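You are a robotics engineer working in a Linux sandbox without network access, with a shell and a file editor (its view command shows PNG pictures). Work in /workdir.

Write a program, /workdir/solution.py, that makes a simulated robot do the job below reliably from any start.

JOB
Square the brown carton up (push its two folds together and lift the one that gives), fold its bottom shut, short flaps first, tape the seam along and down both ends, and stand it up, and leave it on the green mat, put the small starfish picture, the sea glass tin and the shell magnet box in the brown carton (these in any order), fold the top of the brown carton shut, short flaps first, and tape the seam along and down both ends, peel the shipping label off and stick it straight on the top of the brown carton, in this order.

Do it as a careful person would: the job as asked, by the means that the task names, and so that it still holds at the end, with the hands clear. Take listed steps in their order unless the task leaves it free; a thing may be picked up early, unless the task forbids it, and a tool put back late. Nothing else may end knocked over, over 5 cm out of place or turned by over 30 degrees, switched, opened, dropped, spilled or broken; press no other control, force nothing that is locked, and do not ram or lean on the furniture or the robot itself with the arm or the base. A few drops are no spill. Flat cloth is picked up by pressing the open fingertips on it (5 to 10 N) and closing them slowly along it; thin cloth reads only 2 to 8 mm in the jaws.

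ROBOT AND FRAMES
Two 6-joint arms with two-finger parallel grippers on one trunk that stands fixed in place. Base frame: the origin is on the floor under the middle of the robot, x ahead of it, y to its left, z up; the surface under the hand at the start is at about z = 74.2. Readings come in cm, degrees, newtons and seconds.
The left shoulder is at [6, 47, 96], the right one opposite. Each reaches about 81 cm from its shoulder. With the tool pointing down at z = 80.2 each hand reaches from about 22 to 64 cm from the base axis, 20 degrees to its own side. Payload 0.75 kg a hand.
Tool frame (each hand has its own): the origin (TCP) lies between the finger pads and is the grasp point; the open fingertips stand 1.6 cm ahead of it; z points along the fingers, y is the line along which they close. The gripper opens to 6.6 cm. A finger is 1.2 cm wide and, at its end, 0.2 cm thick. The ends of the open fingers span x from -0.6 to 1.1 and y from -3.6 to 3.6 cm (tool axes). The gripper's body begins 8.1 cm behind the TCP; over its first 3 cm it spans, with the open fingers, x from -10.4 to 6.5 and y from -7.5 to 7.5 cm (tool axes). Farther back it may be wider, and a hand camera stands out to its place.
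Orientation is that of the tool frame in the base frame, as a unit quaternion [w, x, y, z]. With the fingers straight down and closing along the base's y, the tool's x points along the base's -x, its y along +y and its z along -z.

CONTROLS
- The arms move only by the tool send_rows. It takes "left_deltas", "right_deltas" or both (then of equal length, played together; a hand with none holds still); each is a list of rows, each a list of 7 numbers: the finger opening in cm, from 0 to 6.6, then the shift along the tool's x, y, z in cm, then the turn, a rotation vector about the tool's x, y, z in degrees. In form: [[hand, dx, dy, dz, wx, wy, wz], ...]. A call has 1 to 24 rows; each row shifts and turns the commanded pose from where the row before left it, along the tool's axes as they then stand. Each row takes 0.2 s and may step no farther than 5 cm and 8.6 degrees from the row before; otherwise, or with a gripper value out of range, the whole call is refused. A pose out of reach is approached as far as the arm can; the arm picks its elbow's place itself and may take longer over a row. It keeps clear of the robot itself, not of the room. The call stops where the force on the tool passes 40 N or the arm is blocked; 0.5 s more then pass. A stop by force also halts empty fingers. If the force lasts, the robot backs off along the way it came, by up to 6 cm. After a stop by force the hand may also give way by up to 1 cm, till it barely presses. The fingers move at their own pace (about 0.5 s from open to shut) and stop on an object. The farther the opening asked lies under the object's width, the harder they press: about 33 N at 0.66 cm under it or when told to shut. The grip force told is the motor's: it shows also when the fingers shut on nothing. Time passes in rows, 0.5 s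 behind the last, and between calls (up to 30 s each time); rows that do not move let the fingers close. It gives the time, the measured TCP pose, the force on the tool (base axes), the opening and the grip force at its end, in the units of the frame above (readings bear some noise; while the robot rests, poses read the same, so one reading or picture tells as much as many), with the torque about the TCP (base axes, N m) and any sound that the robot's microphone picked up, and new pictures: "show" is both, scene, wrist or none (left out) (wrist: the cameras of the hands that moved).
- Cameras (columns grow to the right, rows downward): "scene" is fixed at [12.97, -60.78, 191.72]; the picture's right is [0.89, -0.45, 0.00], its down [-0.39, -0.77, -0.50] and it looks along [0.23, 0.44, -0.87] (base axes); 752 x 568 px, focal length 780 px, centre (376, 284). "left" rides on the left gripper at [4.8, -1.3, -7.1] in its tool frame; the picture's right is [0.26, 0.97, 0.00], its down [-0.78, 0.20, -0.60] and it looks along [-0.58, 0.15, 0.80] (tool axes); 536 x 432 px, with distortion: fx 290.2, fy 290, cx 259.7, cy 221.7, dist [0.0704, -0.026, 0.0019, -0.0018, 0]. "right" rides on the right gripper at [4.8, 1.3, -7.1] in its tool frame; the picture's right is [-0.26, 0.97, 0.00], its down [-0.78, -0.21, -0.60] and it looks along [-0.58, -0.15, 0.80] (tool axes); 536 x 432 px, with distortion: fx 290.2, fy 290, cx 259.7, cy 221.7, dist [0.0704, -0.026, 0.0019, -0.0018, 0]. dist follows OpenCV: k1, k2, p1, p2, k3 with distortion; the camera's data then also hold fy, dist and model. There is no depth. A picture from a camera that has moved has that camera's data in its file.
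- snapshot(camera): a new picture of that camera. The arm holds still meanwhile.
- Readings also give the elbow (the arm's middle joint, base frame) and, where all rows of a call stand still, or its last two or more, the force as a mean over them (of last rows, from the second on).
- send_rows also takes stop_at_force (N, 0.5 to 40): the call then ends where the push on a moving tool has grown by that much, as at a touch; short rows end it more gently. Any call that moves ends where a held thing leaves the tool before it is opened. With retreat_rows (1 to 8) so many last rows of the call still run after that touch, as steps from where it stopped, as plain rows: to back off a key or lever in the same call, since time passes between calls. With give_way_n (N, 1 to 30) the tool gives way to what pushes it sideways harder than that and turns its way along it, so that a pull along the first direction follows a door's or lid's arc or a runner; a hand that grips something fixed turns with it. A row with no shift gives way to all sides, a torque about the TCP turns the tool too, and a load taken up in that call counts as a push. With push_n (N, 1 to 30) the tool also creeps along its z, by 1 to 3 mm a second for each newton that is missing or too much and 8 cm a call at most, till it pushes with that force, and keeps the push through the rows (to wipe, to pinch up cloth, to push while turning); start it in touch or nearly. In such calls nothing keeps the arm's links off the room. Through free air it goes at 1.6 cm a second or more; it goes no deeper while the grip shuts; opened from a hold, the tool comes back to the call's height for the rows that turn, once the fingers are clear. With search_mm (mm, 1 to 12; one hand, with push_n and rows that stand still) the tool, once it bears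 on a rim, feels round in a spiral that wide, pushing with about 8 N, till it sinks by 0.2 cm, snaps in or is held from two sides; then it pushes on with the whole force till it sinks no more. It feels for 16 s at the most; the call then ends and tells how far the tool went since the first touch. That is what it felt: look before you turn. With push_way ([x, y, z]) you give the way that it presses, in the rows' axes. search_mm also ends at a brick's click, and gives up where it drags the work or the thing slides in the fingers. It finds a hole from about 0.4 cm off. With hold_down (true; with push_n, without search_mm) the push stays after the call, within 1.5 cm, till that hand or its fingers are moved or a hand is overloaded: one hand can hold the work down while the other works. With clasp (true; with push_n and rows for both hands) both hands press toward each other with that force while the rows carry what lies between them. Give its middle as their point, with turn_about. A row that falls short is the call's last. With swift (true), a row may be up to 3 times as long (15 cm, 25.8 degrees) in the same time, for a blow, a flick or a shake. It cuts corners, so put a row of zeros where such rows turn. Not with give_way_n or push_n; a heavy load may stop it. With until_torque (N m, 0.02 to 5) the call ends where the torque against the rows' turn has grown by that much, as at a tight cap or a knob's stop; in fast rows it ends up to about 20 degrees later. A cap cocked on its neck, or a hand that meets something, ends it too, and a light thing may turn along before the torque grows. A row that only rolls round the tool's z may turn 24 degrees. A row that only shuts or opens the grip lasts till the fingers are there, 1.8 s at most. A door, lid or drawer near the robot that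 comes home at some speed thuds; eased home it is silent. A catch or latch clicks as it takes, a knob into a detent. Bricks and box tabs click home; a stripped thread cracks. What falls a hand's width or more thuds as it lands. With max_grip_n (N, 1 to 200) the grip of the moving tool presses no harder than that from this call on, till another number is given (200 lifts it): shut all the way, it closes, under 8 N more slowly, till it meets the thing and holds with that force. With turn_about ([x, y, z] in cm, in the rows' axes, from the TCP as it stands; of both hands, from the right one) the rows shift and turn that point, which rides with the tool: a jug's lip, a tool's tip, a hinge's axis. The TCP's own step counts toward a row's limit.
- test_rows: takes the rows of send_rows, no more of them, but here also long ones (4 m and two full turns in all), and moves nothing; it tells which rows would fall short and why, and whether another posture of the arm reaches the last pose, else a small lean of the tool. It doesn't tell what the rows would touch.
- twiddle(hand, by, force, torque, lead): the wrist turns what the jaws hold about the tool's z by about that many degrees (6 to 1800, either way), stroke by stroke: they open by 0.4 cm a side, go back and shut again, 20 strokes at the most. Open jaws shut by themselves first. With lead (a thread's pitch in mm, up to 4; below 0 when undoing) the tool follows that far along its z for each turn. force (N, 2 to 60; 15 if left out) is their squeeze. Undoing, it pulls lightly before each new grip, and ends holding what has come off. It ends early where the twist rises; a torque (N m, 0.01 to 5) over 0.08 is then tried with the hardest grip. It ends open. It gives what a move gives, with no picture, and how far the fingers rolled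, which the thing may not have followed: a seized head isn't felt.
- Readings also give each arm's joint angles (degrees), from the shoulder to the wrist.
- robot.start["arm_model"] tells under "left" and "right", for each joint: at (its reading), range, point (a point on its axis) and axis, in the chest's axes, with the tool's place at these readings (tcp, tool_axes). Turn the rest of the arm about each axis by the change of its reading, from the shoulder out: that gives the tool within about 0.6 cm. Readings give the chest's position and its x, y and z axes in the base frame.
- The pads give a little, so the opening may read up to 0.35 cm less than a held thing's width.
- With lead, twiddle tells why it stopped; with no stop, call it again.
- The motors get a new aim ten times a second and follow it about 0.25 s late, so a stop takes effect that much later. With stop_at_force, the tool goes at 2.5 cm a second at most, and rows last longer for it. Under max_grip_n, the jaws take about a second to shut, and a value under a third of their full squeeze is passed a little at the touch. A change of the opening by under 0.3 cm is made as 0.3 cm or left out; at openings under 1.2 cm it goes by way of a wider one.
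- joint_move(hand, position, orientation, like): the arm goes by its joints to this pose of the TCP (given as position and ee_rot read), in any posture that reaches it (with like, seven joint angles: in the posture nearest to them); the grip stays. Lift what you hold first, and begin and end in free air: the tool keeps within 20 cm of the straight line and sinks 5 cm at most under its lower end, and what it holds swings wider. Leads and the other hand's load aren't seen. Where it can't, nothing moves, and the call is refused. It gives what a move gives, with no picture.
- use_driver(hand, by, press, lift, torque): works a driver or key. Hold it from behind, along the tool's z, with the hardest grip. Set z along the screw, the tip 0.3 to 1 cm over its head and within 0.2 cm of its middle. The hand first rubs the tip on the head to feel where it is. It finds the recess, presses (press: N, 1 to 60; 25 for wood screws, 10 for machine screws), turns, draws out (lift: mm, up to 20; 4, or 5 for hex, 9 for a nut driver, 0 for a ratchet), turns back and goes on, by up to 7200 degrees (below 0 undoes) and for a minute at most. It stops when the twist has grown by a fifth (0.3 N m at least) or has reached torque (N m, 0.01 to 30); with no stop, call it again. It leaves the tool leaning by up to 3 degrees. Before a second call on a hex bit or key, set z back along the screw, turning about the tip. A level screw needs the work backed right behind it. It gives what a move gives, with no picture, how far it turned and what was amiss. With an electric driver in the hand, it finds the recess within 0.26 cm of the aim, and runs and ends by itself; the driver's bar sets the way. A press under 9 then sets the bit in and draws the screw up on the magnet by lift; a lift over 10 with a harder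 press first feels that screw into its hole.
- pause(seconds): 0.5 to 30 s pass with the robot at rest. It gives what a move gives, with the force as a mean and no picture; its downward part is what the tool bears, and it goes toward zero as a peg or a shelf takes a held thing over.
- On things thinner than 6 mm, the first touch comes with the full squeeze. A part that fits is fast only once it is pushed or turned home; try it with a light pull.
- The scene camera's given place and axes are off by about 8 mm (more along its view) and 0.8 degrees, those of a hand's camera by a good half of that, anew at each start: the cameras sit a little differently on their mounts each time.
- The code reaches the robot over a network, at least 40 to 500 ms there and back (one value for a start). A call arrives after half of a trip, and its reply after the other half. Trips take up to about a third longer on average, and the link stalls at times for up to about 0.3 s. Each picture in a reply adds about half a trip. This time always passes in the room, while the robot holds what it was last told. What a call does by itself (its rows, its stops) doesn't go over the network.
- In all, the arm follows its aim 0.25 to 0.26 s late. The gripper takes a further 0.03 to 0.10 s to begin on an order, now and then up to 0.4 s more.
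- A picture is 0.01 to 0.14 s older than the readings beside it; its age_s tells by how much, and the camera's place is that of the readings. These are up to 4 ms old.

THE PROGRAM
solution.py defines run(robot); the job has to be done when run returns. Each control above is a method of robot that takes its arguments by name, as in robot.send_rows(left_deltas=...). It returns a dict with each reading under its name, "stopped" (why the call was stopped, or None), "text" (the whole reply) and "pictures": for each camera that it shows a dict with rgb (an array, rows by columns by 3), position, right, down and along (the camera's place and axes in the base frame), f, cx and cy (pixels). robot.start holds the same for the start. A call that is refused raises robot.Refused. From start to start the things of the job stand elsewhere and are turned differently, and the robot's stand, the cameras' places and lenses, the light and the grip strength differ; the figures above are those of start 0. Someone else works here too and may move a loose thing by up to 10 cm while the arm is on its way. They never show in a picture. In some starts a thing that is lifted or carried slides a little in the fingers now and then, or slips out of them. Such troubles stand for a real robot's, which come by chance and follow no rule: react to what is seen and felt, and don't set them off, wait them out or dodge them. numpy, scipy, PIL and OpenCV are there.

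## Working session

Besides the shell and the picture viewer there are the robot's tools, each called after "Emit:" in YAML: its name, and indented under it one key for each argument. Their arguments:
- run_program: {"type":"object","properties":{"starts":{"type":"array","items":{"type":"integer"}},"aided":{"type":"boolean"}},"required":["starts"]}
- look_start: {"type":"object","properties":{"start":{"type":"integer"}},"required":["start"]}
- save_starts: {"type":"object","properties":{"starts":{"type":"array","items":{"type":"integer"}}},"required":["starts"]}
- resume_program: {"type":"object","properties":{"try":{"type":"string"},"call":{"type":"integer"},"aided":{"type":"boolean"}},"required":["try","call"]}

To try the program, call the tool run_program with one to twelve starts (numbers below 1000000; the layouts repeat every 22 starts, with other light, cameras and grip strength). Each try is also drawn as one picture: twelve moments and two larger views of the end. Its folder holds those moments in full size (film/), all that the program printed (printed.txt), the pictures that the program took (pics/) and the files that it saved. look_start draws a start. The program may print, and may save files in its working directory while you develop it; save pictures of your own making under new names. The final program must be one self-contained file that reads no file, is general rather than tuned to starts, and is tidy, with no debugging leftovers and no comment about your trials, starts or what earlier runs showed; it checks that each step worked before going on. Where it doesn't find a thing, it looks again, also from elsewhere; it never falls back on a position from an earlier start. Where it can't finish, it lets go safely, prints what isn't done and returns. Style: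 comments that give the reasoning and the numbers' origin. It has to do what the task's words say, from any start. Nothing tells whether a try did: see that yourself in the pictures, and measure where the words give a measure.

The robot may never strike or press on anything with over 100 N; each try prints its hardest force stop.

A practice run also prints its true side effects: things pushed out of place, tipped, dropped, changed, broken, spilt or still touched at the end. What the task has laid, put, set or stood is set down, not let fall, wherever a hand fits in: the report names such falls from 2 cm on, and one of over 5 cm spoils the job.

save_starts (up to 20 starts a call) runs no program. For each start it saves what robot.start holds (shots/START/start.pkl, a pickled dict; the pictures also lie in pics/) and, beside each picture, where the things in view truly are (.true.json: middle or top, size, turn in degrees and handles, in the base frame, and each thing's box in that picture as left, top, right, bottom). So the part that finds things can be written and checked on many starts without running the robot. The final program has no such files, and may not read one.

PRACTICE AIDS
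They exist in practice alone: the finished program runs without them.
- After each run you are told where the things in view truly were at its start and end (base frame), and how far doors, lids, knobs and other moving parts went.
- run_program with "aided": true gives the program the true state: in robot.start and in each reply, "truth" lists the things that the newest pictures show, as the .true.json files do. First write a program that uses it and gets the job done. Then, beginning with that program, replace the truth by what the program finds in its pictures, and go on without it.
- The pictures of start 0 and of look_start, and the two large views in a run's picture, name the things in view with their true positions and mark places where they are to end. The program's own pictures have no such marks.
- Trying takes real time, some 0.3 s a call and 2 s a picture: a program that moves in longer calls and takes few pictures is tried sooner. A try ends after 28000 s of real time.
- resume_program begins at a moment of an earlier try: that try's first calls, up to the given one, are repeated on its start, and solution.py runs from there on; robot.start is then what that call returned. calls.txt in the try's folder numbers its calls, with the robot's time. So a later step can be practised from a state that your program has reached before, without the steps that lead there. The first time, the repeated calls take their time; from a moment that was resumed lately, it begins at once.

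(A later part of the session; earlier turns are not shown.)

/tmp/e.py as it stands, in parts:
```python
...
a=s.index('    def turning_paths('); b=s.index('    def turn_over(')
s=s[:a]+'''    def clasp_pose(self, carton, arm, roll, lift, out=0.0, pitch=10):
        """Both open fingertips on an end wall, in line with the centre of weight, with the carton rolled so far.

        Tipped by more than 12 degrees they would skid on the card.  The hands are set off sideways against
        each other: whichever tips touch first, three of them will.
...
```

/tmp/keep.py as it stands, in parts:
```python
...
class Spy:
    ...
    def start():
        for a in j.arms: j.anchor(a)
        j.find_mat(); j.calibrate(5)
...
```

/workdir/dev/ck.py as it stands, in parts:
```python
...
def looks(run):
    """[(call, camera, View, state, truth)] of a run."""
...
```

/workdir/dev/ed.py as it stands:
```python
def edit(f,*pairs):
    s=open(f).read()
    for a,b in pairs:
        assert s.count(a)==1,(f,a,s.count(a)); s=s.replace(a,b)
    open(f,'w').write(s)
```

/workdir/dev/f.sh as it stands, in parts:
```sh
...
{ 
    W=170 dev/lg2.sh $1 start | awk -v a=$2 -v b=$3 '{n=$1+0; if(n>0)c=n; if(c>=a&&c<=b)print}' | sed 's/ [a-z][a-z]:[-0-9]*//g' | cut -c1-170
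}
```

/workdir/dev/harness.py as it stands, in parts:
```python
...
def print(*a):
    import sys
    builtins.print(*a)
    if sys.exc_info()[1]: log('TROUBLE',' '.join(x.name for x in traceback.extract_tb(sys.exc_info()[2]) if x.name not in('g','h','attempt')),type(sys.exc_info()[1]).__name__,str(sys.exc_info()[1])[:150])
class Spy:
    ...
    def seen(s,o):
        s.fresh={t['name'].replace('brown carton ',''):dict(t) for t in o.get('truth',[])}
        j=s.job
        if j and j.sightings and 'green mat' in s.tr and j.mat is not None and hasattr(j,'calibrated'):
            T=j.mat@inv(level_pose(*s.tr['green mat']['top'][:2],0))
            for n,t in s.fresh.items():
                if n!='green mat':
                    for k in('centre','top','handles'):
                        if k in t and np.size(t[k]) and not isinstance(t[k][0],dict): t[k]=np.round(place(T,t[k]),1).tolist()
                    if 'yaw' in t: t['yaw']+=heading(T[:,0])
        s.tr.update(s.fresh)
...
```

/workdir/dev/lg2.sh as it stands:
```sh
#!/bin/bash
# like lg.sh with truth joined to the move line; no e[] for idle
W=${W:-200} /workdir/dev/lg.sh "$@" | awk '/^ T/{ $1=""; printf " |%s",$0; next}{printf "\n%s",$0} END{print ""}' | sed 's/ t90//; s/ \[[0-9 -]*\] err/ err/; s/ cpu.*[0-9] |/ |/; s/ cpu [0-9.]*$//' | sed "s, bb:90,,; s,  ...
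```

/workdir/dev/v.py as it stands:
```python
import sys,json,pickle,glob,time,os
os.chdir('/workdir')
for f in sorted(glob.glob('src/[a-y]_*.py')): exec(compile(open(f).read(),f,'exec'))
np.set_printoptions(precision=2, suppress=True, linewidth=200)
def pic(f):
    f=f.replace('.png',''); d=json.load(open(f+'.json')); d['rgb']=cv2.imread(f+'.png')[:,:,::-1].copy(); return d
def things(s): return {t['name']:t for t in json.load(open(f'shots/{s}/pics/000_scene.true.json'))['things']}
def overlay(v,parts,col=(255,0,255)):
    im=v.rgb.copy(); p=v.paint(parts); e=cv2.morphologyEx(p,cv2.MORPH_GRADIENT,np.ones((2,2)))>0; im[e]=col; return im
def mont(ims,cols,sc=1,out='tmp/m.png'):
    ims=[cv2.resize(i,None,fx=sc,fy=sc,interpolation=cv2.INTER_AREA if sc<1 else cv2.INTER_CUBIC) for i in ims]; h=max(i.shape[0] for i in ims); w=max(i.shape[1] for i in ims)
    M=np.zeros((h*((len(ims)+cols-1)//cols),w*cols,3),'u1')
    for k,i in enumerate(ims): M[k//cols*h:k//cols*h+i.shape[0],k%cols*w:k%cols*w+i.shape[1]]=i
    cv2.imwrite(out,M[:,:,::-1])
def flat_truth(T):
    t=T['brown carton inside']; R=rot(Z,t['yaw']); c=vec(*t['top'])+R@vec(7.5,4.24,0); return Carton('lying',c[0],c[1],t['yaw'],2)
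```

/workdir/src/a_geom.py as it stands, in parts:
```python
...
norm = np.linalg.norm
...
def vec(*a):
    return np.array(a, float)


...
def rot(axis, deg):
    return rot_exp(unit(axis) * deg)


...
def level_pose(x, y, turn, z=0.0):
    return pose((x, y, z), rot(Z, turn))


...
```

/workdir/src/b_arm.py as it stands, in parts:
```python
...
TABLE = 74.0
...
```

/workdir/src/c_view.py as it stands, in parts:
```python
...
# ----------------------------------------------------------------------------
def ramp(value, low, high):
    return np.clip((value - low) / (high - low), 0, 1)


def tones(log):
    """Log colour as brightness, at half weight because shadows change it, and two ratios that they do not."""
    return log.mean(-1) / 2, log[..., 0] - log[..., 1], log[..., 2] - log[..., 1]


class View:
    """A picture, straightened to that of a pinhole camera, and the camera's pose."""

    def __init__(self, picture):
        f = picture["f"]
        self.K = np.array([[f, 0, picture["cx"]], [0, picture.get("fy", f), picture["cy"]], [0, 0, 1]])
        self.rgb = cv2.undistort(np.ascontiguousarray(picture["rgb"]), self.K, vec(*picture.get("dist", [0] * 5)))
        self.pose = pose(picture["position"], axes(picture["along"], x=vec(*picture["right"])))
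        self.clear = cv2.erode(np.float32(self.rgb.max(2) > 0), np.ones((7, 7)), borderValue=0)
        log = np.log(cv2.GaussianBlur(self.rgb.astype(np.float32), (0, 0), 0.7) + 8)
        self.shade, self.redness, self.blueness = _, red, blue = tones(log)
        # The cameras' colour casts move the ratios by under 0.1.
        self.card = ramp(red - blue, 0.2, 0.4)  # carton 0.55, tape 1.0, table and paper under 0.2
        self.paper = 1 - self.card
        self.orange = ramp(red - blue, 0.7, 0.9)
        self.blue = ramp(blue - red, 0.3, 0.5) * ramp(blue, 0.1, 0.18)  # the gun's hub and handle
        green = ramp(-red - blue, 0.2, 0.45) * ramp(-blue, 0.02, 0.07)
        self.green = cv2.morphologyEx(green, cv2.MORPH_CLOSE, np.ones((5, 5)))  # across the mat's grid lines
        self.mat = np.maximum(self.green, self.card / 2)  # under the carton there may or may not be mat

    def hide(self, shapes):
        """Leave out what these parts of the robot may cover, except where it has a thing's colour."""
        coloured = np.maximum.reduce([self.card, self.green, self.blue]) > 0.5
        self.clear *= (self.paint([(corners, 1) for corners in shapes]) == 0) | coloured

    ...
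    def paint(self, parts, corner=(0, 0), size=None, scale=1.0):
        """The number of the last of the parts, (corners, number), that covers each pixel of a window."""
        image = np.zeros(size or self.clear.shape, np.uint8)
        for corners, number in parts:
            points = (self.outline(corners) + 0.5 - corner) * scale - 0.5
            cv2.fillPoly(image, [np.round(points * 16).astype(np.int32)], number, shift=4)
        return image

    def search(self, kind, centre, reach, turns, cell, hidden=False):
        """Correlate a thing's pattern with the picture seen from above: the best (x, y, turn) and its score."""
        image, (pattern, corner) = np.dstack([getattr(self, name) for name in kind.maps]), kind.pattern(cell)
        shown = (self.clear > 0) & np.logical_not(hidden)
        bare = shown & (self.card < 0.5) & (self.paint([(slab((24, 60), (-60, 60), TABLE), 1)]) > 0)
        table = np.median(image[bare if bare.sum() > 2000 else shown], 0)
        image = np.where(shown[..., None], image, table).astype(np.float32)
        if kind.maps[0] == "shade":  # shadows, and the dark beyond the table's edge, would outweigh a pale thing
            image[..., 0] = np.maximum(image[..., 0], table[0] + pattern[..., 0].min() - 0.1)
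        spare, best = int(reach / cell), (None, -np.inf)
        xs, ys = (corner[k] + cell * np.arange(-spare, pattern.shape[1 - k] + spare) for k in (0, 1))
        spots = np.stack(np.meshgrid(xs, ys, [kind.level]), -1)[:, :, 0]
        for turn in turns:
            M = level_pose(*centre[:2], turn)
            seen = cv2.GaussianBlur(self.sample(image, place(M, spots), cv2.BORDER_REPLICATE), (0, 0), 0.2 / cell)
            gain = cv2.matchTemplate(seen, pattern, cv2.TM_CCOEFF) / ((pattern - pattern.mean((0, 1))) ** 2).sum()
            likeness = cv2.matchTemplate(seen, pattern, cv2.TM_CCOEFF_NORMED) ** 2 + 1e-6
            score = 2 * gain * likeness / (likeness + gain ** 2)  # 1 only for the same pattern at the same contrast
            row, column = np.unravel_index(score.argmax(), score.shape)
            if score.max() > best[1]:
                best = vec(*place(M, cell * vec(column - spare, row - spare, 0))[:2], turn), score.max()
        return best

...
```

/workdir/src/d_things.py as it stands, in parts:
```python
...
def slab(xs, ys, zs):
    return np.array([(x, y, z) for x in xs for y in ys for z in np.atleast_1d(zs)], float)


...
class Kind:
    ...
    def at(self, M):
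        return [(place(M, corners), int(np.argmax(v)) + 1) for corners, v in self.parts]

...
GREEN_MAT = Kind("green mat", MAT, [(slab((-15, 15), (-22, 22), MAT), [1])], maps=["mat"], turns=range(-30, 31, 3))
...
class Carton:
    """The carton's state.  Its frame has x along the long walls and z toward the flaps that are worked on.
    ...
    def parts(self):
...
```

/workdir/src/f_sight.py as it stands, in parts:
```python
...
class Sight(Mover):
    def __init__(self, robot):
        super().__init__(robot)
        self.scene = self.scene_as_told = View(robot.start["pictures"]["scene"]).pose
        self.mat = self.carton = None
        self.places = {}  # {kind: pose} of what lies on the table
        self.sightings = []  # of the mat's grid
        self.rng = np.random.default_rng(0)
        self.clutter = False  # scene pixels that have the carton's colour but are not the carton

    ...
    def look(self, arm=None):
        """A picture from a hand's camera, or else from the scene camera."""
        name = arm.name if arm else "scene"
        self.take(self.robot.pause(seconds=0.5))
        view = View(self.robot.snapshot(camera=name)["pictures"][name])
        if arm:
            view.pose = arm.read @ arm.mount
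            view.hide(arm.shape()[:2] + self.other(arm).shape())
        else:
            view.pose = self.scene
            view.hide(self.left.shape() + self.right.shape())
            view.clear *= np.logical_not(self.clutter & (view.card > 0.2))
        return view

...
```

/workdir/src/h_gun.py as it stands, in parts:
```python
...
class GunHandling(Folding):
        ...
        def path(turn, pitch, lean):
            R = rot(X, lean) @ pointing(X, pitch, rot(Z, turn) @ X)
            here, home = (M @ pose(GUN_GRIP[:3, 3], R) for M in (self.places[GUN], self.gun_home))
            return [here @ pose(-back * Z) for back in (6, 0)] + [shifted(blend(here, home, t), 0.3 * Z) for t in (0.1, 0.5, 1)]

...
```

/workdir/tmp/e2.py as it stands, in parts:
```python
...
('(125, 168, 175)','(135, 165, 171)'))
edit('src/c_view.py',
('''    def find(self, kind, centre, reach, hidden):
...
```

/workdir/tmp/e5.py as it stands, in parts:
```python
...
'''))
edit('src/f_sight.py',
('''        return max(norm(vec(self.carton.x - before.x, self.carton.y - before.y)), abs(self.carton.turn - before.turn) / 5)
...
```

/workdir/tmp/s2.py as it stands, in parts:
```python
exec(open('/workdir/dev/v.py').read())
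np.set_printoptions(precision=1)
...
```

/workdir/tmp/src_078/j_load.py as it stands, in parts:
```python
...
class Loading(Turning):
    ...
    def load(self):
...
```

```bash
cd /workdir && cat > tmp/q2.py <<'E'
exec(open('/workdir/dev/v.py').read())
R=[]
for s in sorted(int(x) for x in os.listdir('shots')):
    T={}
    for f in glob.glob(f'shots/{s}/pics/*.true.json'): T.update({t['name']:t for t in json.load(open(f))['things']})
    if 'brown carton inside' not in T:
        t=T['brown carton']; c=vec(*t['centre'])+rot(Z,t['yaw'])@X*7.5; C=Carton('lying',c[0],c[1],t['yaw'],2)
    else: C=flat_truth(T)
    if 'green mat' not in T: continue
    mat=level_pose(*T['green mat']['top'][:2],0); line='%3d'%s
    for cam in ('scene','left','right'):
        v=View(pic(f'shots/{s}/pics/000_{cam}')); P=v.paint([(slab((22,58),(-55,55),TABLE),3)]+GREEN_MAT.at(mat)+C.parts())
        row=[]
        for k,cond in ((2,v.redness-v.blueness>0.2),(1,v.redness<-0.2),(3,np.abs(v.redness)<0.25)):
            m=(cv2.erode(np.uint8(P==k),np.ones((5,5)))>0)&(v.shade>2.15)&(v.clear>0)&cond&(v.rgb.max(2)<253)
            row+=[np.median(a[m]) if m.sum()>200 else np.nan for a in (v.shade,v.redness,v.blueness)]
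        R.append([s,('scene','left','right').index(cam)]+row)
R=np.array(R); np.save('tmp/col.npy',R)
for c in range(3):
    r=R[R[:,1]==c][:,2:]; print('cam',c,len(r)); print(' mean',np.nanmean(r,0)); print(' sd  ',np.nanstd(r,0)); print(' min ',np.nanmin(r,0)); print(' max ',np.nanmax(r,0))
    for n,d in (('card r-b',r[:,1]-r[:,2]),('table r-b',r[:,7]-r[:,8]),('card-table r-b',r[:,1]-r[:,2]-r[:,7]+r[:,8]),('mat -r-b',-r[:,4]-r[:,5]),('mat -b',-r[:,5]),('table -r-b',-r[:,7]-r[:,8]),('card-mat r-b',r[:,1]-r[:,2]-r[:,4]+r[:,5])):
        print('   ',n,'%.2f sd %.2f  %.2f..%.2f'%(np.nanmean(d),np.nanstd(d),np.nanmin(d),np.nanmax(d)))
r=R[R[:,1]==0]; print(r[np.argsort(r[:,3]-r[:,4])][:,[0,2,3,4,5,6,7,8,9,10]])
E
python3 tmp/q2.py
```

```text
cam 0 40
 mean [ 2.48  0.19 -0.33  2.3  -0.41 -0.18  2.57 -0.04 -0.03]
 sd   [0.05 0.03 0.04 0.05 0.03 0.04 0.05 0.03 0.03]
 min  [ 2.38  0.11 -0.41  2.2  -0.48 -0.26  2.46 -0.12 -0.11]
 max  [ 2.63  0.26 -0.24  2.46 -0.33 -0.08  2.67  0.02  0.04]
    card r-b 0.51 sd 0.06  0.34..0.65
    table r-b -0.01 sd 0.06  -0.16..0.11
    card-table r-b 0.52 sd 0.01  0.50..0.54
    mat -r-b 0.59 sd 0.03  0.52..0.65
    mat -b 0.18 sd 0.04  0.08..0.26
    table -r-b 0.07 sd 0.02  0.02..0.12
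    card-mat r-b 0.74 sd 0.02  0.70..0.77
cam 1 40
 mean [ 2.51  0.18 -0.32  2.33 -0.42 -0.18  2.62 -0.05 -0.03]
 sd   [0.05 0.03 0.04 0.06 0.03 0.03 0.05 0.03 0.03]
 min  [ 2.43  0.14 -0.42  2.23 -0.51 -0.28  2.53 -0.13 -0.12]
 max  [ 2.6   0.26 -0.26  2.46 -0.32 -0.12  2.71  0.02  0.03]
    card r-b 0.49 sd 0.07  0.40..0.67
    table r-b -0.02 sd 0.06  -0.15..0.14
    card-table r-b 0.52 sd 0.02  0.47..0.54
    mat -r-b 0.60 sd 0.02  0.53..0.64
    mat -b 0.18 sd 0.03  0.12..0.28
    table -r-b 0.08 sd 0.02  0.03..0.11
    card-mat r-b 0.75 sd 0.02  0.71..0.77
cam 2 40
 mean [ 2.47  0.18 -0.32  2.29 -0.43 -0.17  2.56 -0.04 -0.03]
 sd   [0.05 0.03 0.03 0.05 0.03 0.03 0.05 0.03 0.03]
 min  [ 2.39  0.1  -0.41  2.2  -0.49 -0.26  2.47 -0.12 -0.1 ]
 max  [ 2.58  0.27 -0.25  2.41 -0.35 -0.11  2.66  0.04  0.04]
    card r-b 0.50 sd 0.06  0.36..0.68
    table r-b -0.02 sd 0.06  -0.14..0.14
    card-table r-b 0.52 sd 0.01  0.48..0.54
    mat -r-b 0.60 sd 0.02  0.54..0.66
    mat -b 0.17 sd 0.03  0.11..0.26
    table -r-b 0.07 sd 0.02  0.03..0.11
    card-mat r-b 0.76 sd 0.01  0.73..0.78
[[57.    2.57  0.11 -0.24  2.32 -0.45 -0.08  2.65 -0.12  0.04]
 [14.    2.45  0.15 -0.28  2.26 -0.47 -0.13  2.52 -0.08  0.02]
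 [68.    2.46  0.16 -0.28  2.31 -0.45 -0.13  2.59 -0.07  0.02]
 [75.    2.41  0.14 -0.3   2.24 -0.48 -0.14  2.52 -0.09 -0.  ]
 [ 9.    2.53  0.17 -0.28  2.34 -0.41 -0.14  2.6  -0.05  0.  ]
 [81.    2.43  0.16 -0.29  2.28 -0.42 -0.13  2.5  -0.07  0.01]
 [82.    2.5   0.16 -0.3   2.34 -0.44 -0.15  2.58 -0.07 -0.01]
 [84.    2.47  0.15 -0.3   2.28 -0.47 -0.16  2.56 -0.07 -0.01]
 [79.    2.46  0.15 -0.31  2.26 -0.44 -0.15  2.54 -0.08 -0.01]
 [10.    2.63  0.16 -0.31  2.46 -0.4  -0.16  2.64 -0.06 -0.02]
 [ 2.    2.54  0.18 -0.28  2.39 -0.43 -0.14  2.64 -0.04  0.  ]
 [70.    2.46  0.17 -0.3   2.3  -0.43 -0.15  2.54 -0.06 -0.01]
 [69.    2.49  0.19 -0.28  2.29 -0.4  -0.14  2.6  -0.04  0.01]
 [ 7.    2.51  0.16 -0.31  2.3  -0.44 -0.17  2.58 -0.06 -0.02]
 [12.    2.41  0.17 -0.31  2.2  -0.42 -0.16  2.5  -0.06 -0.02]
 [11.    2.47  0.17 -0.32  2.25 -0.44 -0.17  2.56 -0.06 -0.02]
 [72.    2.47  0.18 -0.31  2.32 -0.42 -0.17  2.55 -0.04 -0.02]
 [83.    2.54  0.2  -0.31  2.37 -0.4  -0.16  2.64 -0.03 -0.01]
 [ 1.    2.49  0.18 -0.32  2.28 -0.41 -0.18  2.58 -0.04 -0.03]
 [78.    2.46  0.17 -0.34  2.27 -0.4  -0.18  2.59 -0.06 -0.04]
 [74.    2.42  0.2  -0.31  2.25 -0.41 -0.17  2.53 -0.03 -0.02]
 [16.    2.48  0.17 -0.34  2.31 -0.41 -0.19  2.59 -0.06 -0.05]
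 [76.    2.48  0.2  -0.33  2.31 -0.39 -0.19  2.6  -0.03 -0.03]
 [80.    2.45  0.21 -0.33  2.27 -0.41 -0.18  2.53 -0.03 -0.03]
 [66.    2.48  0.21 -0.33  2.32 -0.36 -0.18  2.57 -0.02 -0.03]
 [ 0.    2.5   0.18 -0.37  2.31 -0.43 -0.22  2.6  -0.05 -0.06]
 [ 3.    2.43  0.21 -0.34  2.25 -0.39 -0.18  2.51 -0.02 -0.04]
 [71.    2.46  0.2  -0.35  2.3  -0.36 -0.19  2.58 -0.03 -0.05]
 [18.    2.57  0.19 -0.36  2.37 -0.4  -0.21  2.67 -0.03 -0.07]
 [15.    2.47  0.22 -0.34  2.34 -0.35 -0.18  2.56 -0.01 -0.04]
 [ 6.    2.52  0.21 -0.35  2.4  -0.37 -0.2   2.66 -0.02 -0.05]
 [19.    2.52  0.2  -0.36  2.36 -0.42 -0.22  2.63 -0.03 -0.06]
 [ 5.    2.51  0.19 -0.38  2.32 -0.38 -0.22  2.57 -0.04 -0.08]
 [13.    2.48  0.23 -0.35  2.25 -0.33 -0.19  2.53  0.   -0.05]
 [ 8.    2.45  0.2  -0.39  2.28 -0.4  -0.24  2.54 -0.02 -0.08]
 [17.    2.5   0.21 -0.38  2.33 -0.38 -0.23  2.62 -0.01 -0.08]
 [73.    2.43  0.26 -0.34  2.24 -0.34 -0.18  2.55  0.02 -0.03]
 [ 4.    2.42  0.24 -0.41  2.25 -0.37 -0.25  2.5   0.01 -0.1 ]
 [77.    2.42  0.23 -0.41  2.2  -0.38 -0.26  2.5   0.   -0.11]
 [67.    2.38  0.25 -0.4   2.2  -0.36 -0.24  2.46  0.02 -0.09]]
```

```bash
cd /workdir && cat > tmp/q3.py <<'E'
exec(open('/workdir/dev/ck.py').read())
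np.set_printoptions(precision=2)
USUAL=np.array([(-0.04,-0.03),(0.18,-0.32),(-0.42,-0.18)])
def cast(v):
    on=(v.paint([(slab((22,58),(-55,55),TABLE),1)])>0)&(v.shade>2.15)&(v.rgb.max(2)<250)
    c=np.column_stack([v.redness[on],v.blueness[on]])[::7]
    if len(c)<500: return vec(np.nan,np.nan)
    d=c[:,None]-USUAL; k=norm(d,axis=2).argmin(1); return np.median(d[np.arange(len(c)),k],0)
for run in ('079_start25','079_start26','079_start56','079_start53'):
    C={c:[cast(View(pic(f'runs/{run}/pics/000_{c}')))] for c in ('scene','left','right')}
    for n,cam,make,st,tr in looks(run): C[cam].append(cast(make()))
    for c,x in C.items(): x=np.array(x); print(run,c,len(x),'first',x[0],'median',np.nanmedian(x,0),'sd',np.nanstd(x,0),'min',np.nanmin(x,0),'max',np.nanmax(x,0))
R=np.load('tmp/col.npy'); E=[]
for r in R:
    v=View(pic('shots/%d/pics/000_%s'%(r[0],('scene','left','right')[int(r[1])]))); c=cast(v); E.append(np.r_[r[3:5],r[6:8],r[9:11]]-np.tile(c,3))
E=np.array(E); print(np.nanmean(E,0),np.nanstd(E,0),np.nanmin(E,0),np.nanmax(E,0),np.isnan(E).all(1).sum())
E
python3 tmp/q3.py 2>&1 | grep -v Warn
```

```text
079_start25 scene 38 first [0.02 0.02] median [0.02 0.01] sd [0. 0.] min [0.02 0.01] max [0.02 0.02]
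079_start25 left 26 first [-0.02  0.05] median [-0.01  0.05] sd [0.01 0.  ] min [-0.02  0.04] max [0.   0.06]
079_start25 right 24 first [0.02 0.02] median [0.02 0.02] sd [0. 0.] min [0.02 0.01] max [0.03 0.03]
079_start26 scene 40 first [ 0.05 -0.03] median [ 0.04 -0.03] sd [0. 0.] min [ 0.04 -0.03] max [ 0.05 -0.02]
079_start26 left 26 first [ 0.   -0.01] median [ 0.01 -0.01] sd [0.01 0.  ] min [-0.   -0.02] max [ 0.03 -0.  ]
079_start26 right 25 first [-0.02  0.01] median [-0.02  0.01] sd [0. 0.] min [-0.02  0.  ] max [-0.01  0.02]
079_start56 scene 40 first [-0.02  0.01] median [-0.02  0.01] sd [0. 0.] min [-0.03  0.01] max [-0.02  0.01]
079_start56 left 26 first [-0.   -0.01] median [ 0.   -0.01] sd [0.01 0.  ] min [-0.   -0.01] max [0.03 0.01]
079_start56 right 23 first [ 0.04 -0.01] median [ 0.04 -0.01] sd [0. 0.] min [ 0.04 -0.02] max [ 0.05 -0.01]
079_start53 scene 43 first [-0.02  0.05] median [-0.02  0.05] sd [0. 0.] min [-0.02  0.05] max [-0.01  0.05]
079_start53 left 53 first [-0.05  0.08] median [-0.05  0.08] sd [0.01 0.01] min [-0.05  0.07] max [-0.02  0.09]
079_start53 right 24 first [-0.01  0.05] median [-0.01  0.05] sd [0. 0.] min [-0.02  0.04] max [-0.01  0.05]
[ 0.18 -0.33 -0.42 -0.18 -0.04 -0.03] [0.   0.01 0.01 0.   0.   0.  ] [ 0.17 -0.34 -0.44 -0.19 -0.05 -0.05] [ 0.2  -0.29 -0.37 -0.16 -0.02 -0.02] 0
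```

```bash
cd /workdir && cat > tmp/e6.py <<'E'
import sys; sys.path.insert(0,'dev')
from ed import edit
edit('src/c_view.py',
('''def ramp(value''','''TABLE_TOP = np.array([(x, y, TABLE) for x in (23, 59) for y in (-58, 58)])  # the part that is in plain view
USUAL_RATIOS = np.array([(-0.04, -0.03), (0.18, -0.32), (-0.42, -0.18)])  # of table, carton and mat: see tones()


def ramp(value'''),
('''    def __init__(self, picture):
''','''    def __init__(self, picture, cast=(0, 0)):
'''),
('''        self.shade, self.redness, self.blueness = _, red, blue = tones(log)
        # The cameras' colour casts move the ratios by under 0.1.
        self.card = ramp(red - blue, 0.2, 0.4)  # carton 0.55, tape 1.0, table and paper under 0.2
''','''        self.shade, self.redness, self.blueness = _, red, blue = tones(log - np.float32((cast[0], 0, cast[1])))
        self.card = ramp(red - blue, 0.2, 0.4)  # carton 0.5, tape 1.0, table and paper under 0.2
'''),
('''    def hide(self, shapes):
''','''    def cast(self):
        """The camera's colour cast: by how much the two ratios are off, on what is lit but not dazzling."""
        usable = (self.paint([(TABLE_TOP, 1)]) > 0) & (self.shade > 2.15) & (self.rgb.max(2) < 250)
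        off = np.dstack([self.redness, self.blueness])[usable][:, None] - USUAL_RATIOS
        return np.median(off[np.arange(len(off)), norm(off, axis=2).argmin(1)], 0) if len(off) > 2000 else (0, 0)

    def hide(self, shapes):
'''),
('self.paint([(slab((24, 60), (-60, 60), TABLE), 1)])','self.paint([(TABLE_TOP, 1)])'))
edit('src/f_sight.py',
('''        self.mat = self.carton = None
''','''        self.casts = {name: View(picture).cast() for name, picture in robot.start["pictures"].items()}
        self.mat = self.carton = None
'''),
('["pictures"][name])','["pictures"][name], self.casts[name])'))
E
python3 tmp/e6.py; W=150 dev/lg2.sh 079_start31 start | sed 's/ [a-z][a-z]:[-0-9]*//g' | cut -c1-160 | head -64
```

```text
== start call 0 t 0
 carton [36.9 -2.5] turn -99.2 skew 2 err [-0.8 -0.5] turn 0.8 skew 0 agree 0.96 misfit 3545 | C[39.0,5.4,74.4] y-100 t0
 calib [5,5] mat [0.1 -0.1] -0.0 [0.7 -0.3 -0.4 -1.4 -0.9 -3.8] [-0.2 0.7 -0.5 0.9 0 2.2]
 carton [37.8 -2.0] turn -100.3 skew 3 err [0.1 -0.0] turn -0.3 skew 1 agree 0.97 misfit 1554
== survey call 98 t 213
 spot starfish picture 0.87 [23.8 28.3] 3 err [-0.2 0.1] 0
 spot shell magnet box 0.49 [52.1 42.1] 87 err [-0.9 -0.3] -28
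 spot sea glass tin 0.96 [33.2 40.6] 1 err [-0.1 0.2] -100
 spot shipping label none 0.00
 spot starfish picture 0.45 [49.4 15] -47 err [25.4 -13.2] -50
 spot shell magnet box 0.94 [53 42.5] 115 err [0 0.1] 0
 spot sea glass tin none 0.00
 spot shipping label 0.77 [48.5 29.3] -2 err [0.2 0] -1
 spot tape gun 0.98 [41.8 -35.9] 18 err [-0.1 0.4] 1
== square call 113 t 245
 carton [37.9 -2.1] turn -99.8 skew 3 err [0.1 0.0] turn 0.2 skew 1 agree 0.96 misfit 1313 | C[39.1,5.3,74.4] y-100 t0
123 l[39.5 7.7 81.4] e[-0.1 -0.1 0.3] F[-1 1 -1] g0.00 r[36 -13.1 81.2] e[0 -0.1 0.1] F[0 0 0] g0.00
124 l[39.4 7.5 75.7] e[-0.2 -0.3 0.6] F[-1 0 4] g0.00 r[36.1 -13.2 75.1] e[0.1 -0.3 0] F[-1 0 2] g0.00
125 l[39.5 7.6 75.7] e[-0.1 -0.2 0.6] F[-3 2 12] g0.00 r[36.1 -13.2 75.1] e[0.1 -0.3 0] F[2 1 10] g0.00
126 l[44.6 -0.4 75.8] e[0.2 0.2 0.7] F[-3 7 11] g0.00 r[36.9 -20.7 75] e[-0.4 -0.3 -0.1] F[2 4 0] g0.00 | C[43.8,-2.6,74.4] y-111 t0
127 l[44.4 -0.7 76.1] e[-0.1 -0.1 0.2] F[4 -4 -2] g0.00 r[36.8 -20.9 75.5] e[-0.5 -0.6 -0.4] F[0 -1 -3] g0.00 | C[43.7,-2.6,74.4] y-111 t0
128 l[44.2 -0.6 80.9] e[-0.2 0 -0.2] F[0 0 -2] g0.00 r[37 -20.8 80.9] e[-0.2 -0.4 -0.2] F[0 0 -2] g0.00
 carton [41.1 -9.6] turn -110.7 skew 3 err [0.1 0.0] turn 0.4 skew 1 agree 0.97 misfit 1720
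 carton [41.1 -9.6] turn -110.3 skew 3 err [0.1 0.0] turn 0.7 skew 1 agree 0.98 misfit 1075
136 l[48.2 9.8 80.7] e[0 0.1 -0.5] F[5 -3 -1] g0.00 r[33.9 -29 80.9] e[0.1 0 0.2] F[-1 -1 0] g0.00
137 l[47.9 9.3 75.8] e[-0.2 0.1 0.1] F[-2 1 1] g0.00 r[34.1 -28.7 75.7] e[0 -0.1 0] F[0 -1 2] g0.00
138 l[47.7 9.2 74.5] e[-0.3 0.2 0.3] F[-9 10 12] g0.00 r[34.4 -28.2 74.8] e[0.3 0.1 0.1] F[-2 -1 2] g0.00
140 l[48 8.9 74.5] e[0.4 0.8 0.3] F[-8 12 13] g0.00 r[34.4 -27.1 74.7] e[-0.1 0 0] F[-1 -1 2] g0.00
141 l[45.7 5.6 74.6] e[-2 -2.5 0.4] F[-1 8 6] g0.00 r[35 -25.8 75.1] e[0.4 1.4 0.4] F[-2 -1 0] g0.00 | C[42.0,-5.0,74.4] y-105 t0
142 l[45.6 5.4 74.5] e[-2 -2.6 0.3] F[-3 8 5] g0.00 r[35.3 -25.1 77.6] e[0.6 1.6 0.9] F[0 0 -3] g0.00 | C[41.9,-5.2,74.4] y-104 t0
143 l[45.9 5.7 74.6] e[-1.7 -2.3 0.4] F[-6 -5 8] g0.00 r[35.1 -24.9 81] e[-0.2 0.3 0.1] F[0 0 -3] g0.00
144 l[47.3 7.7 74.5] e[-0.3 -0.3 0.3] F[-3 0 6] g0.00 r[39.2 -13.4 88.1] e[-0.3 0.4 -0.1] F[-3 -3 -1] g0.00
145 l[47.3 7.7 74.5] e[-0.3 -0.3 0.3] F[0 -2 1] g0.00 r[39.6 -12.2 88.3] e[-0.4 0.3 -0.1] F[-2 -3 0] g0.00
146 l[45.8 4.1 86.8] e[-0.2 0.1 -0.4] F[0 0 -2] g0.00 r[39.6 -12.2 88.2] e[-0.4 0.3 -0.3] F[2 3 -1] g0.00
147 l[47 6.6 81.6] e[-0.1 0 0.1] F[0 1 1] g0.00 r[39.5 -12.2 88.3] e[-0.5 0.3 -0.2] F[-2 -2 0] g0.00
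148 l[48 9.9 77.4] e[-0.3 0 -0.6] F[5 -2 -3] g0.00 r[37.3 -18 89.7] e[-0.5 0.4 -0.5] F[2 2 -1] g0.00
149 l[48.6 11.7 81.6] e[-0.3 0.2 -0.6] F[2 -1 -1] g0.00 r[36.5 -19.8 93.9] e[-0.5 0.5 -0.3] F[0 0 -1] g0.00
 carton [39.9 -12.6] turn -104.2 skew 4 err [-0.2 -0.1] turn -0.2 skew 2 agree 0.98 misfit 1481 | C[41.9,-5.2,74.4] y-104 t0
 carton [40.0 -12.6] turn -104.3 skew 4 err [-0.1 -0.1] turn -0.3 skew 2 agree 0.97 misfit 1653 | C[41.9,-5.2,74.4] y-104 t0
163 l[42.5 -3.2 81.7] e[0 -0.3 0.6] F[0 0 -1] g0.00 r[37.4 -23.2 81.4] e[0.2 0 0.3] F[-1 0 0] g0.00
164 l[42.4 -3.3 76] e[-0.1 -0.4 0.9] F[1 0 1] g0.00 r[37.3 -23.5 75.2] e[0 -0.2 0.1] F[0 1 2] g0.00
165 l[42.4 -3.3 75.9] e[-0.1 -0.4 0.8] F[-3 3 13] g0.00 r[37.1 -23.6 74.9] e[-0.2 -0.4 -0.2] F[0 0 4] g0.00
166 l[44.2 -1.4 75.8] e[-0.3 -0.8 0.7] F[1 -5 4] g0.00 r[37.3 -21 74.9] e[0 -0.6 -0.2] F[-3 -4 7] g0.00 | C[43.5,-3.3,74.4] y-108 t0
167 l[44.3 -0.8 76.1] e[-0.1 -0.2 0.2] F[3 -4 -1] g0.00 r[37.5 -20.6 75.9] e[0.2 -0.2 0] F[1 0 -2] g0.00 | C[43.6,-3.0,74.4] y-108 t0
168 l[44.4 -0.9 81.3] e[0 -0.3 0.2] F[-1 0 -3] g0.00 r[37.3 -20.7 81.1] e[0.1 -0.3 0] F[1 -1 -2] g0.00
 carton [41.1 -10.3] turn -108.4 skew 4 err [-0.2 -0.2] turn -0.4 skew 2 agree 0.97 misfit 1846
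 carton [41.2 -10.1] turn -108.0 skew 4 err [-0.1 0.0] turn 0.1 skew 2 agree 0.98 misfit 1066
177 l[47.6 9.4 80.9] e[0.1 0 -0.3] F[6 -4 -1] g0.00 r[34.8 -30 80.8] e[0.1 -0.1 0] F[-2 -1 1] g0.00
178 l[47.6 9.1 75.8] e[0.2 0.2 0.1] F[0 0 1] g0.00 r[34.7 -29.5 75.7] e[-0.2 0 0] F[-2 0 2] g0.00
182 l[47.7 8.6 74.6] e[0.4 -0.1 0.4] F[1 0 1] g0.00 r[35.2 -29.1 74.8] e[0.2 0 0.1] F[-2 -2 1] g0.00
185 l[47.5 8.1 74.5] e[0.5 0.3 0.3] F[-4 6 5] g0.00 r[35.2 -28.1 74.7] e[-0.2 -0.1 0] F[-2 -1 1] g0.00
186 l[43.9 3.9 74.9] e[-3 -3.8 0.7] F[-1 1 1] g0.00 r[35.7 -26.2 75.3] e[0.3 1.8 0.6] F[-1 1 1] g0.00 | C[40.8,-6.9,74.4] y-99 t0
187 l[44 3.9 75] e[-3 -3.8 0.8] F[-4 4 1] g0.00 r[35.9 -25.8 77.7] e[0.4 1.7 1] F[0 0 -2] g0.00
188 l[46.8 6.9 74.6] e[-0.1 -0.7 0.4] F[-2 1 0] g0.00 r[35.9 -26.2 80.8] e[-0.1 -0.1 -0.1] F[1 0 -2] g0.00
189 l[47.3 7.6 74.7] e[0.3 -0.1 0.5] F[0 -1 1] g0.00 r[39.6 -14.9 88.1] e[-0.2 -0.4 -0.1] F[-3 -3 0] g0.00
190 l[47.2 7.5 74.7] e[0.2 -0.2 0.5] F[1 0 0] g0.00 r[40 -13.7 88.3] e[-0.2 -0.5 0] F[-1 -4 0] g0.00
191 l[45.6 3.4 87.2] e[0 -0.1 0] F[0 0 -2] g0.00 r[39.8 -13.4 88.2] e[-0.4 -0.3 -0.3] F[2 2 0] g0.00
192 l[46.6 6.1 81.9] e[0.1 -0.1 0.5] F[1 0 0] g0.00 r[40 -13.7 88.3] e[-0.2 -0.5 -0.1] F[-2 -2 0] g0.00
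193 l[47.8 9.5 78.2] e[0.2 -0.1 0.2] F[4 -3 -2] g0.00 r[38 -19.5 89.9] e[-0.3 -0.5 -0.3] F[2 2 -1] g0.00
194 l[48.3 11.2 82.2] e[0.1 0 0] F[5 -2 -2] g0.00 r[37.3 -21.5 93.9] e[-0.3 -0.4 -0.3] F[0 1 -2] g0.00
 carton [39.5 -14.3] turn -98.8 skew 4 err [-0.1 -0.0] turn 0.2 skew 2 agree 0.98 misfit 1378 | C[40.8,-6.9,74.4] y-99 t0
 carton [39.5 -14.4] turn -98.9 skew 4 err [-0.1 -0.1] turn 0.1 skew 2 agree 0.97 misfit 1538 | C[40.8,-6.9,74.4] y-99 t0
207 l[41.1 -4.6 81.1] e[0 -0.1 0] F[-1 1 2] g0.00 r[37.9 -25.1 81] e[0.1 0.2 -0.1] F[2 2 0] g0.00
```

View /workdir/runs/079_start31/film.png

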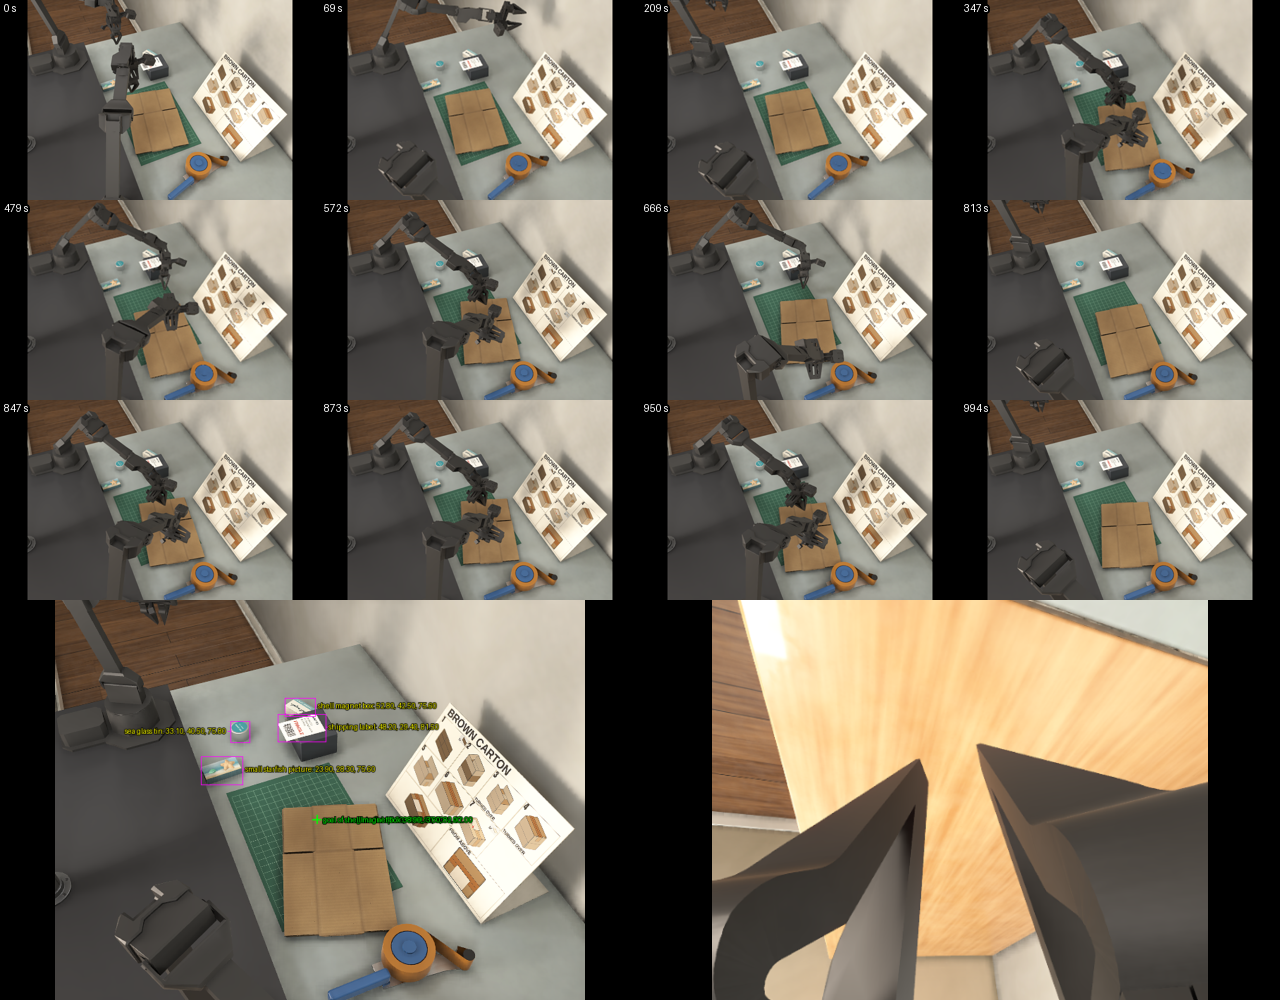

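```bash
cd /workdir && ls src dev && wc -l src/*.py && cat dev/set.sh dev/dr.sh dev/sum.sh dev/lg2.sh dev/f.sh
```

```text
dev:
base0.py
ck.py
dr.sh
dry.py
dry_a.py
dry_b.py
e1.py
e2.py
e3.py
e4.py
e5.py
e6.py
e7.py
e8.py
ed.py
f.sh
guns.json
guns.py
harness.py
harness_old.py
ikgun.py
jfit.py
kfit.py
lg.sh
lg2.sh
lib.py
mk.sh
mont.py
set.sh
sum.sh
v.py
x0.py
x1.py
x2.py
x3.py
x4.py
x5.py
y1.py
y2.py
y3.py
z1.py
z2.py

src:
a_geom.py
b_arm.py
c_view.py
d_things.py
e_calib.py
f_sight.py
g_square.py
h_close.py
h_gun.py
h_tape.py
i_turn.py
j_load.py
k_label.py
l_job.py
z_run.py
   123 src/a_geom.py
   420 src/b_arm.py
   148 src/c_view.py
   145 src/d_things.py
   102 src/e_calib.py
   232 src/f_sight.py
   153 src/g_square.py
   129 src/h_close.py
   137 src/h_gun.py
   165 src/h_tape.py
    83 src/i_turn.py
   116 src/j_load.py
   127 src/k_label.py
    96 src/l_job.py
     6 src/z_run.py
  2182 total
#!/bin/bash
# set.sh CK UNTIL INSPECT
cd /workdir; sed -i "s/^CK=.*/CK=$1; UNTIL=${2:-None}; INSPECT=${3:-False}/" dev/y1.py; dev/mk.sh dev/y1.py
#!/bin/bash
# dry run from the very start on two cores, leaving solution.py as it was
cd /workdir; sed "s/^CK=.*/CK=None; UNTIL=${U:-None}; INSPECT=False/" dev/y1.py > /tmp/y.py; cat src/[a-y]_*.py dev/harness.py /tmp/y.py > tmp/solution.py
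export M=${M:-8} C=${C:-1} OMP_NUM_THREADS=1 OPENBLAS_NUM_THREADS=1
echo "$@" | xargs -n1 -P2 timeout 280 python3 dev/dry.py
#!/bin/bash
# one or two lines per start of a batch
cd /workdir/runs; for r in $(ls -d $1_* | sort -t t -k3 -n); do echo "## ${r#*start} $(grep -h '^==' $r/log.txt | tail -1 | cut -c4-) | $(grep -h 'STOP\|thud\|INJECT\|GAVE\|bare.*True' $r/log.txt | sed 's/STOP stopped in row//; s/; the commanded.*//; s/!! heard://; s/the held thing left the tool/LEFT/; s/ hand)//' | cut -c1-60 | tr '\n' ';' | cut -c1-300)"; grep -h TROUBLE $r/log.txt | cut -c9-200; grep -q 'File "' $r/log.txt && { grep 'File "' $r/log.txt | sed 's/.*, in //' | tr '\n' ' '; grep -v '^$' $r/log.txt | tail -1 | cut -c1-200; }; done
#!/bin/bash
# like lg.sh with truth joined to the move line; no e[] for idle
W=${W:-200} /workdir/dev/lg.sh "$@" | awk '/^ T/{ $1=""; printf " |%s",$0; next}{printf "\n%s",$0} END{print ""}' | sed 's/ t90//; s/ \[[0-9 -]*\] err/ err/; s/ cpu.*[0-9] |/ |/; s/ cpu [0-9.]*$//' | sed "s, bb:90,,; s, fb:90,,; s, lb:90,,; s, rb:90,,; s, lw:89,,; s, lw:90,," | grep -v '^ *~\|^ *\^'
f () 
{ 
    W=170 dev/lg2.sh $1 start | awk -v a=$2 -v b=$3 '{n=$1+0; if(n>0)c=n; if(c>=a&&c<=b)print}' | sed 's/ [a-z][a-z]:[-0-9]*//g' | cut -c1-170
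}
```

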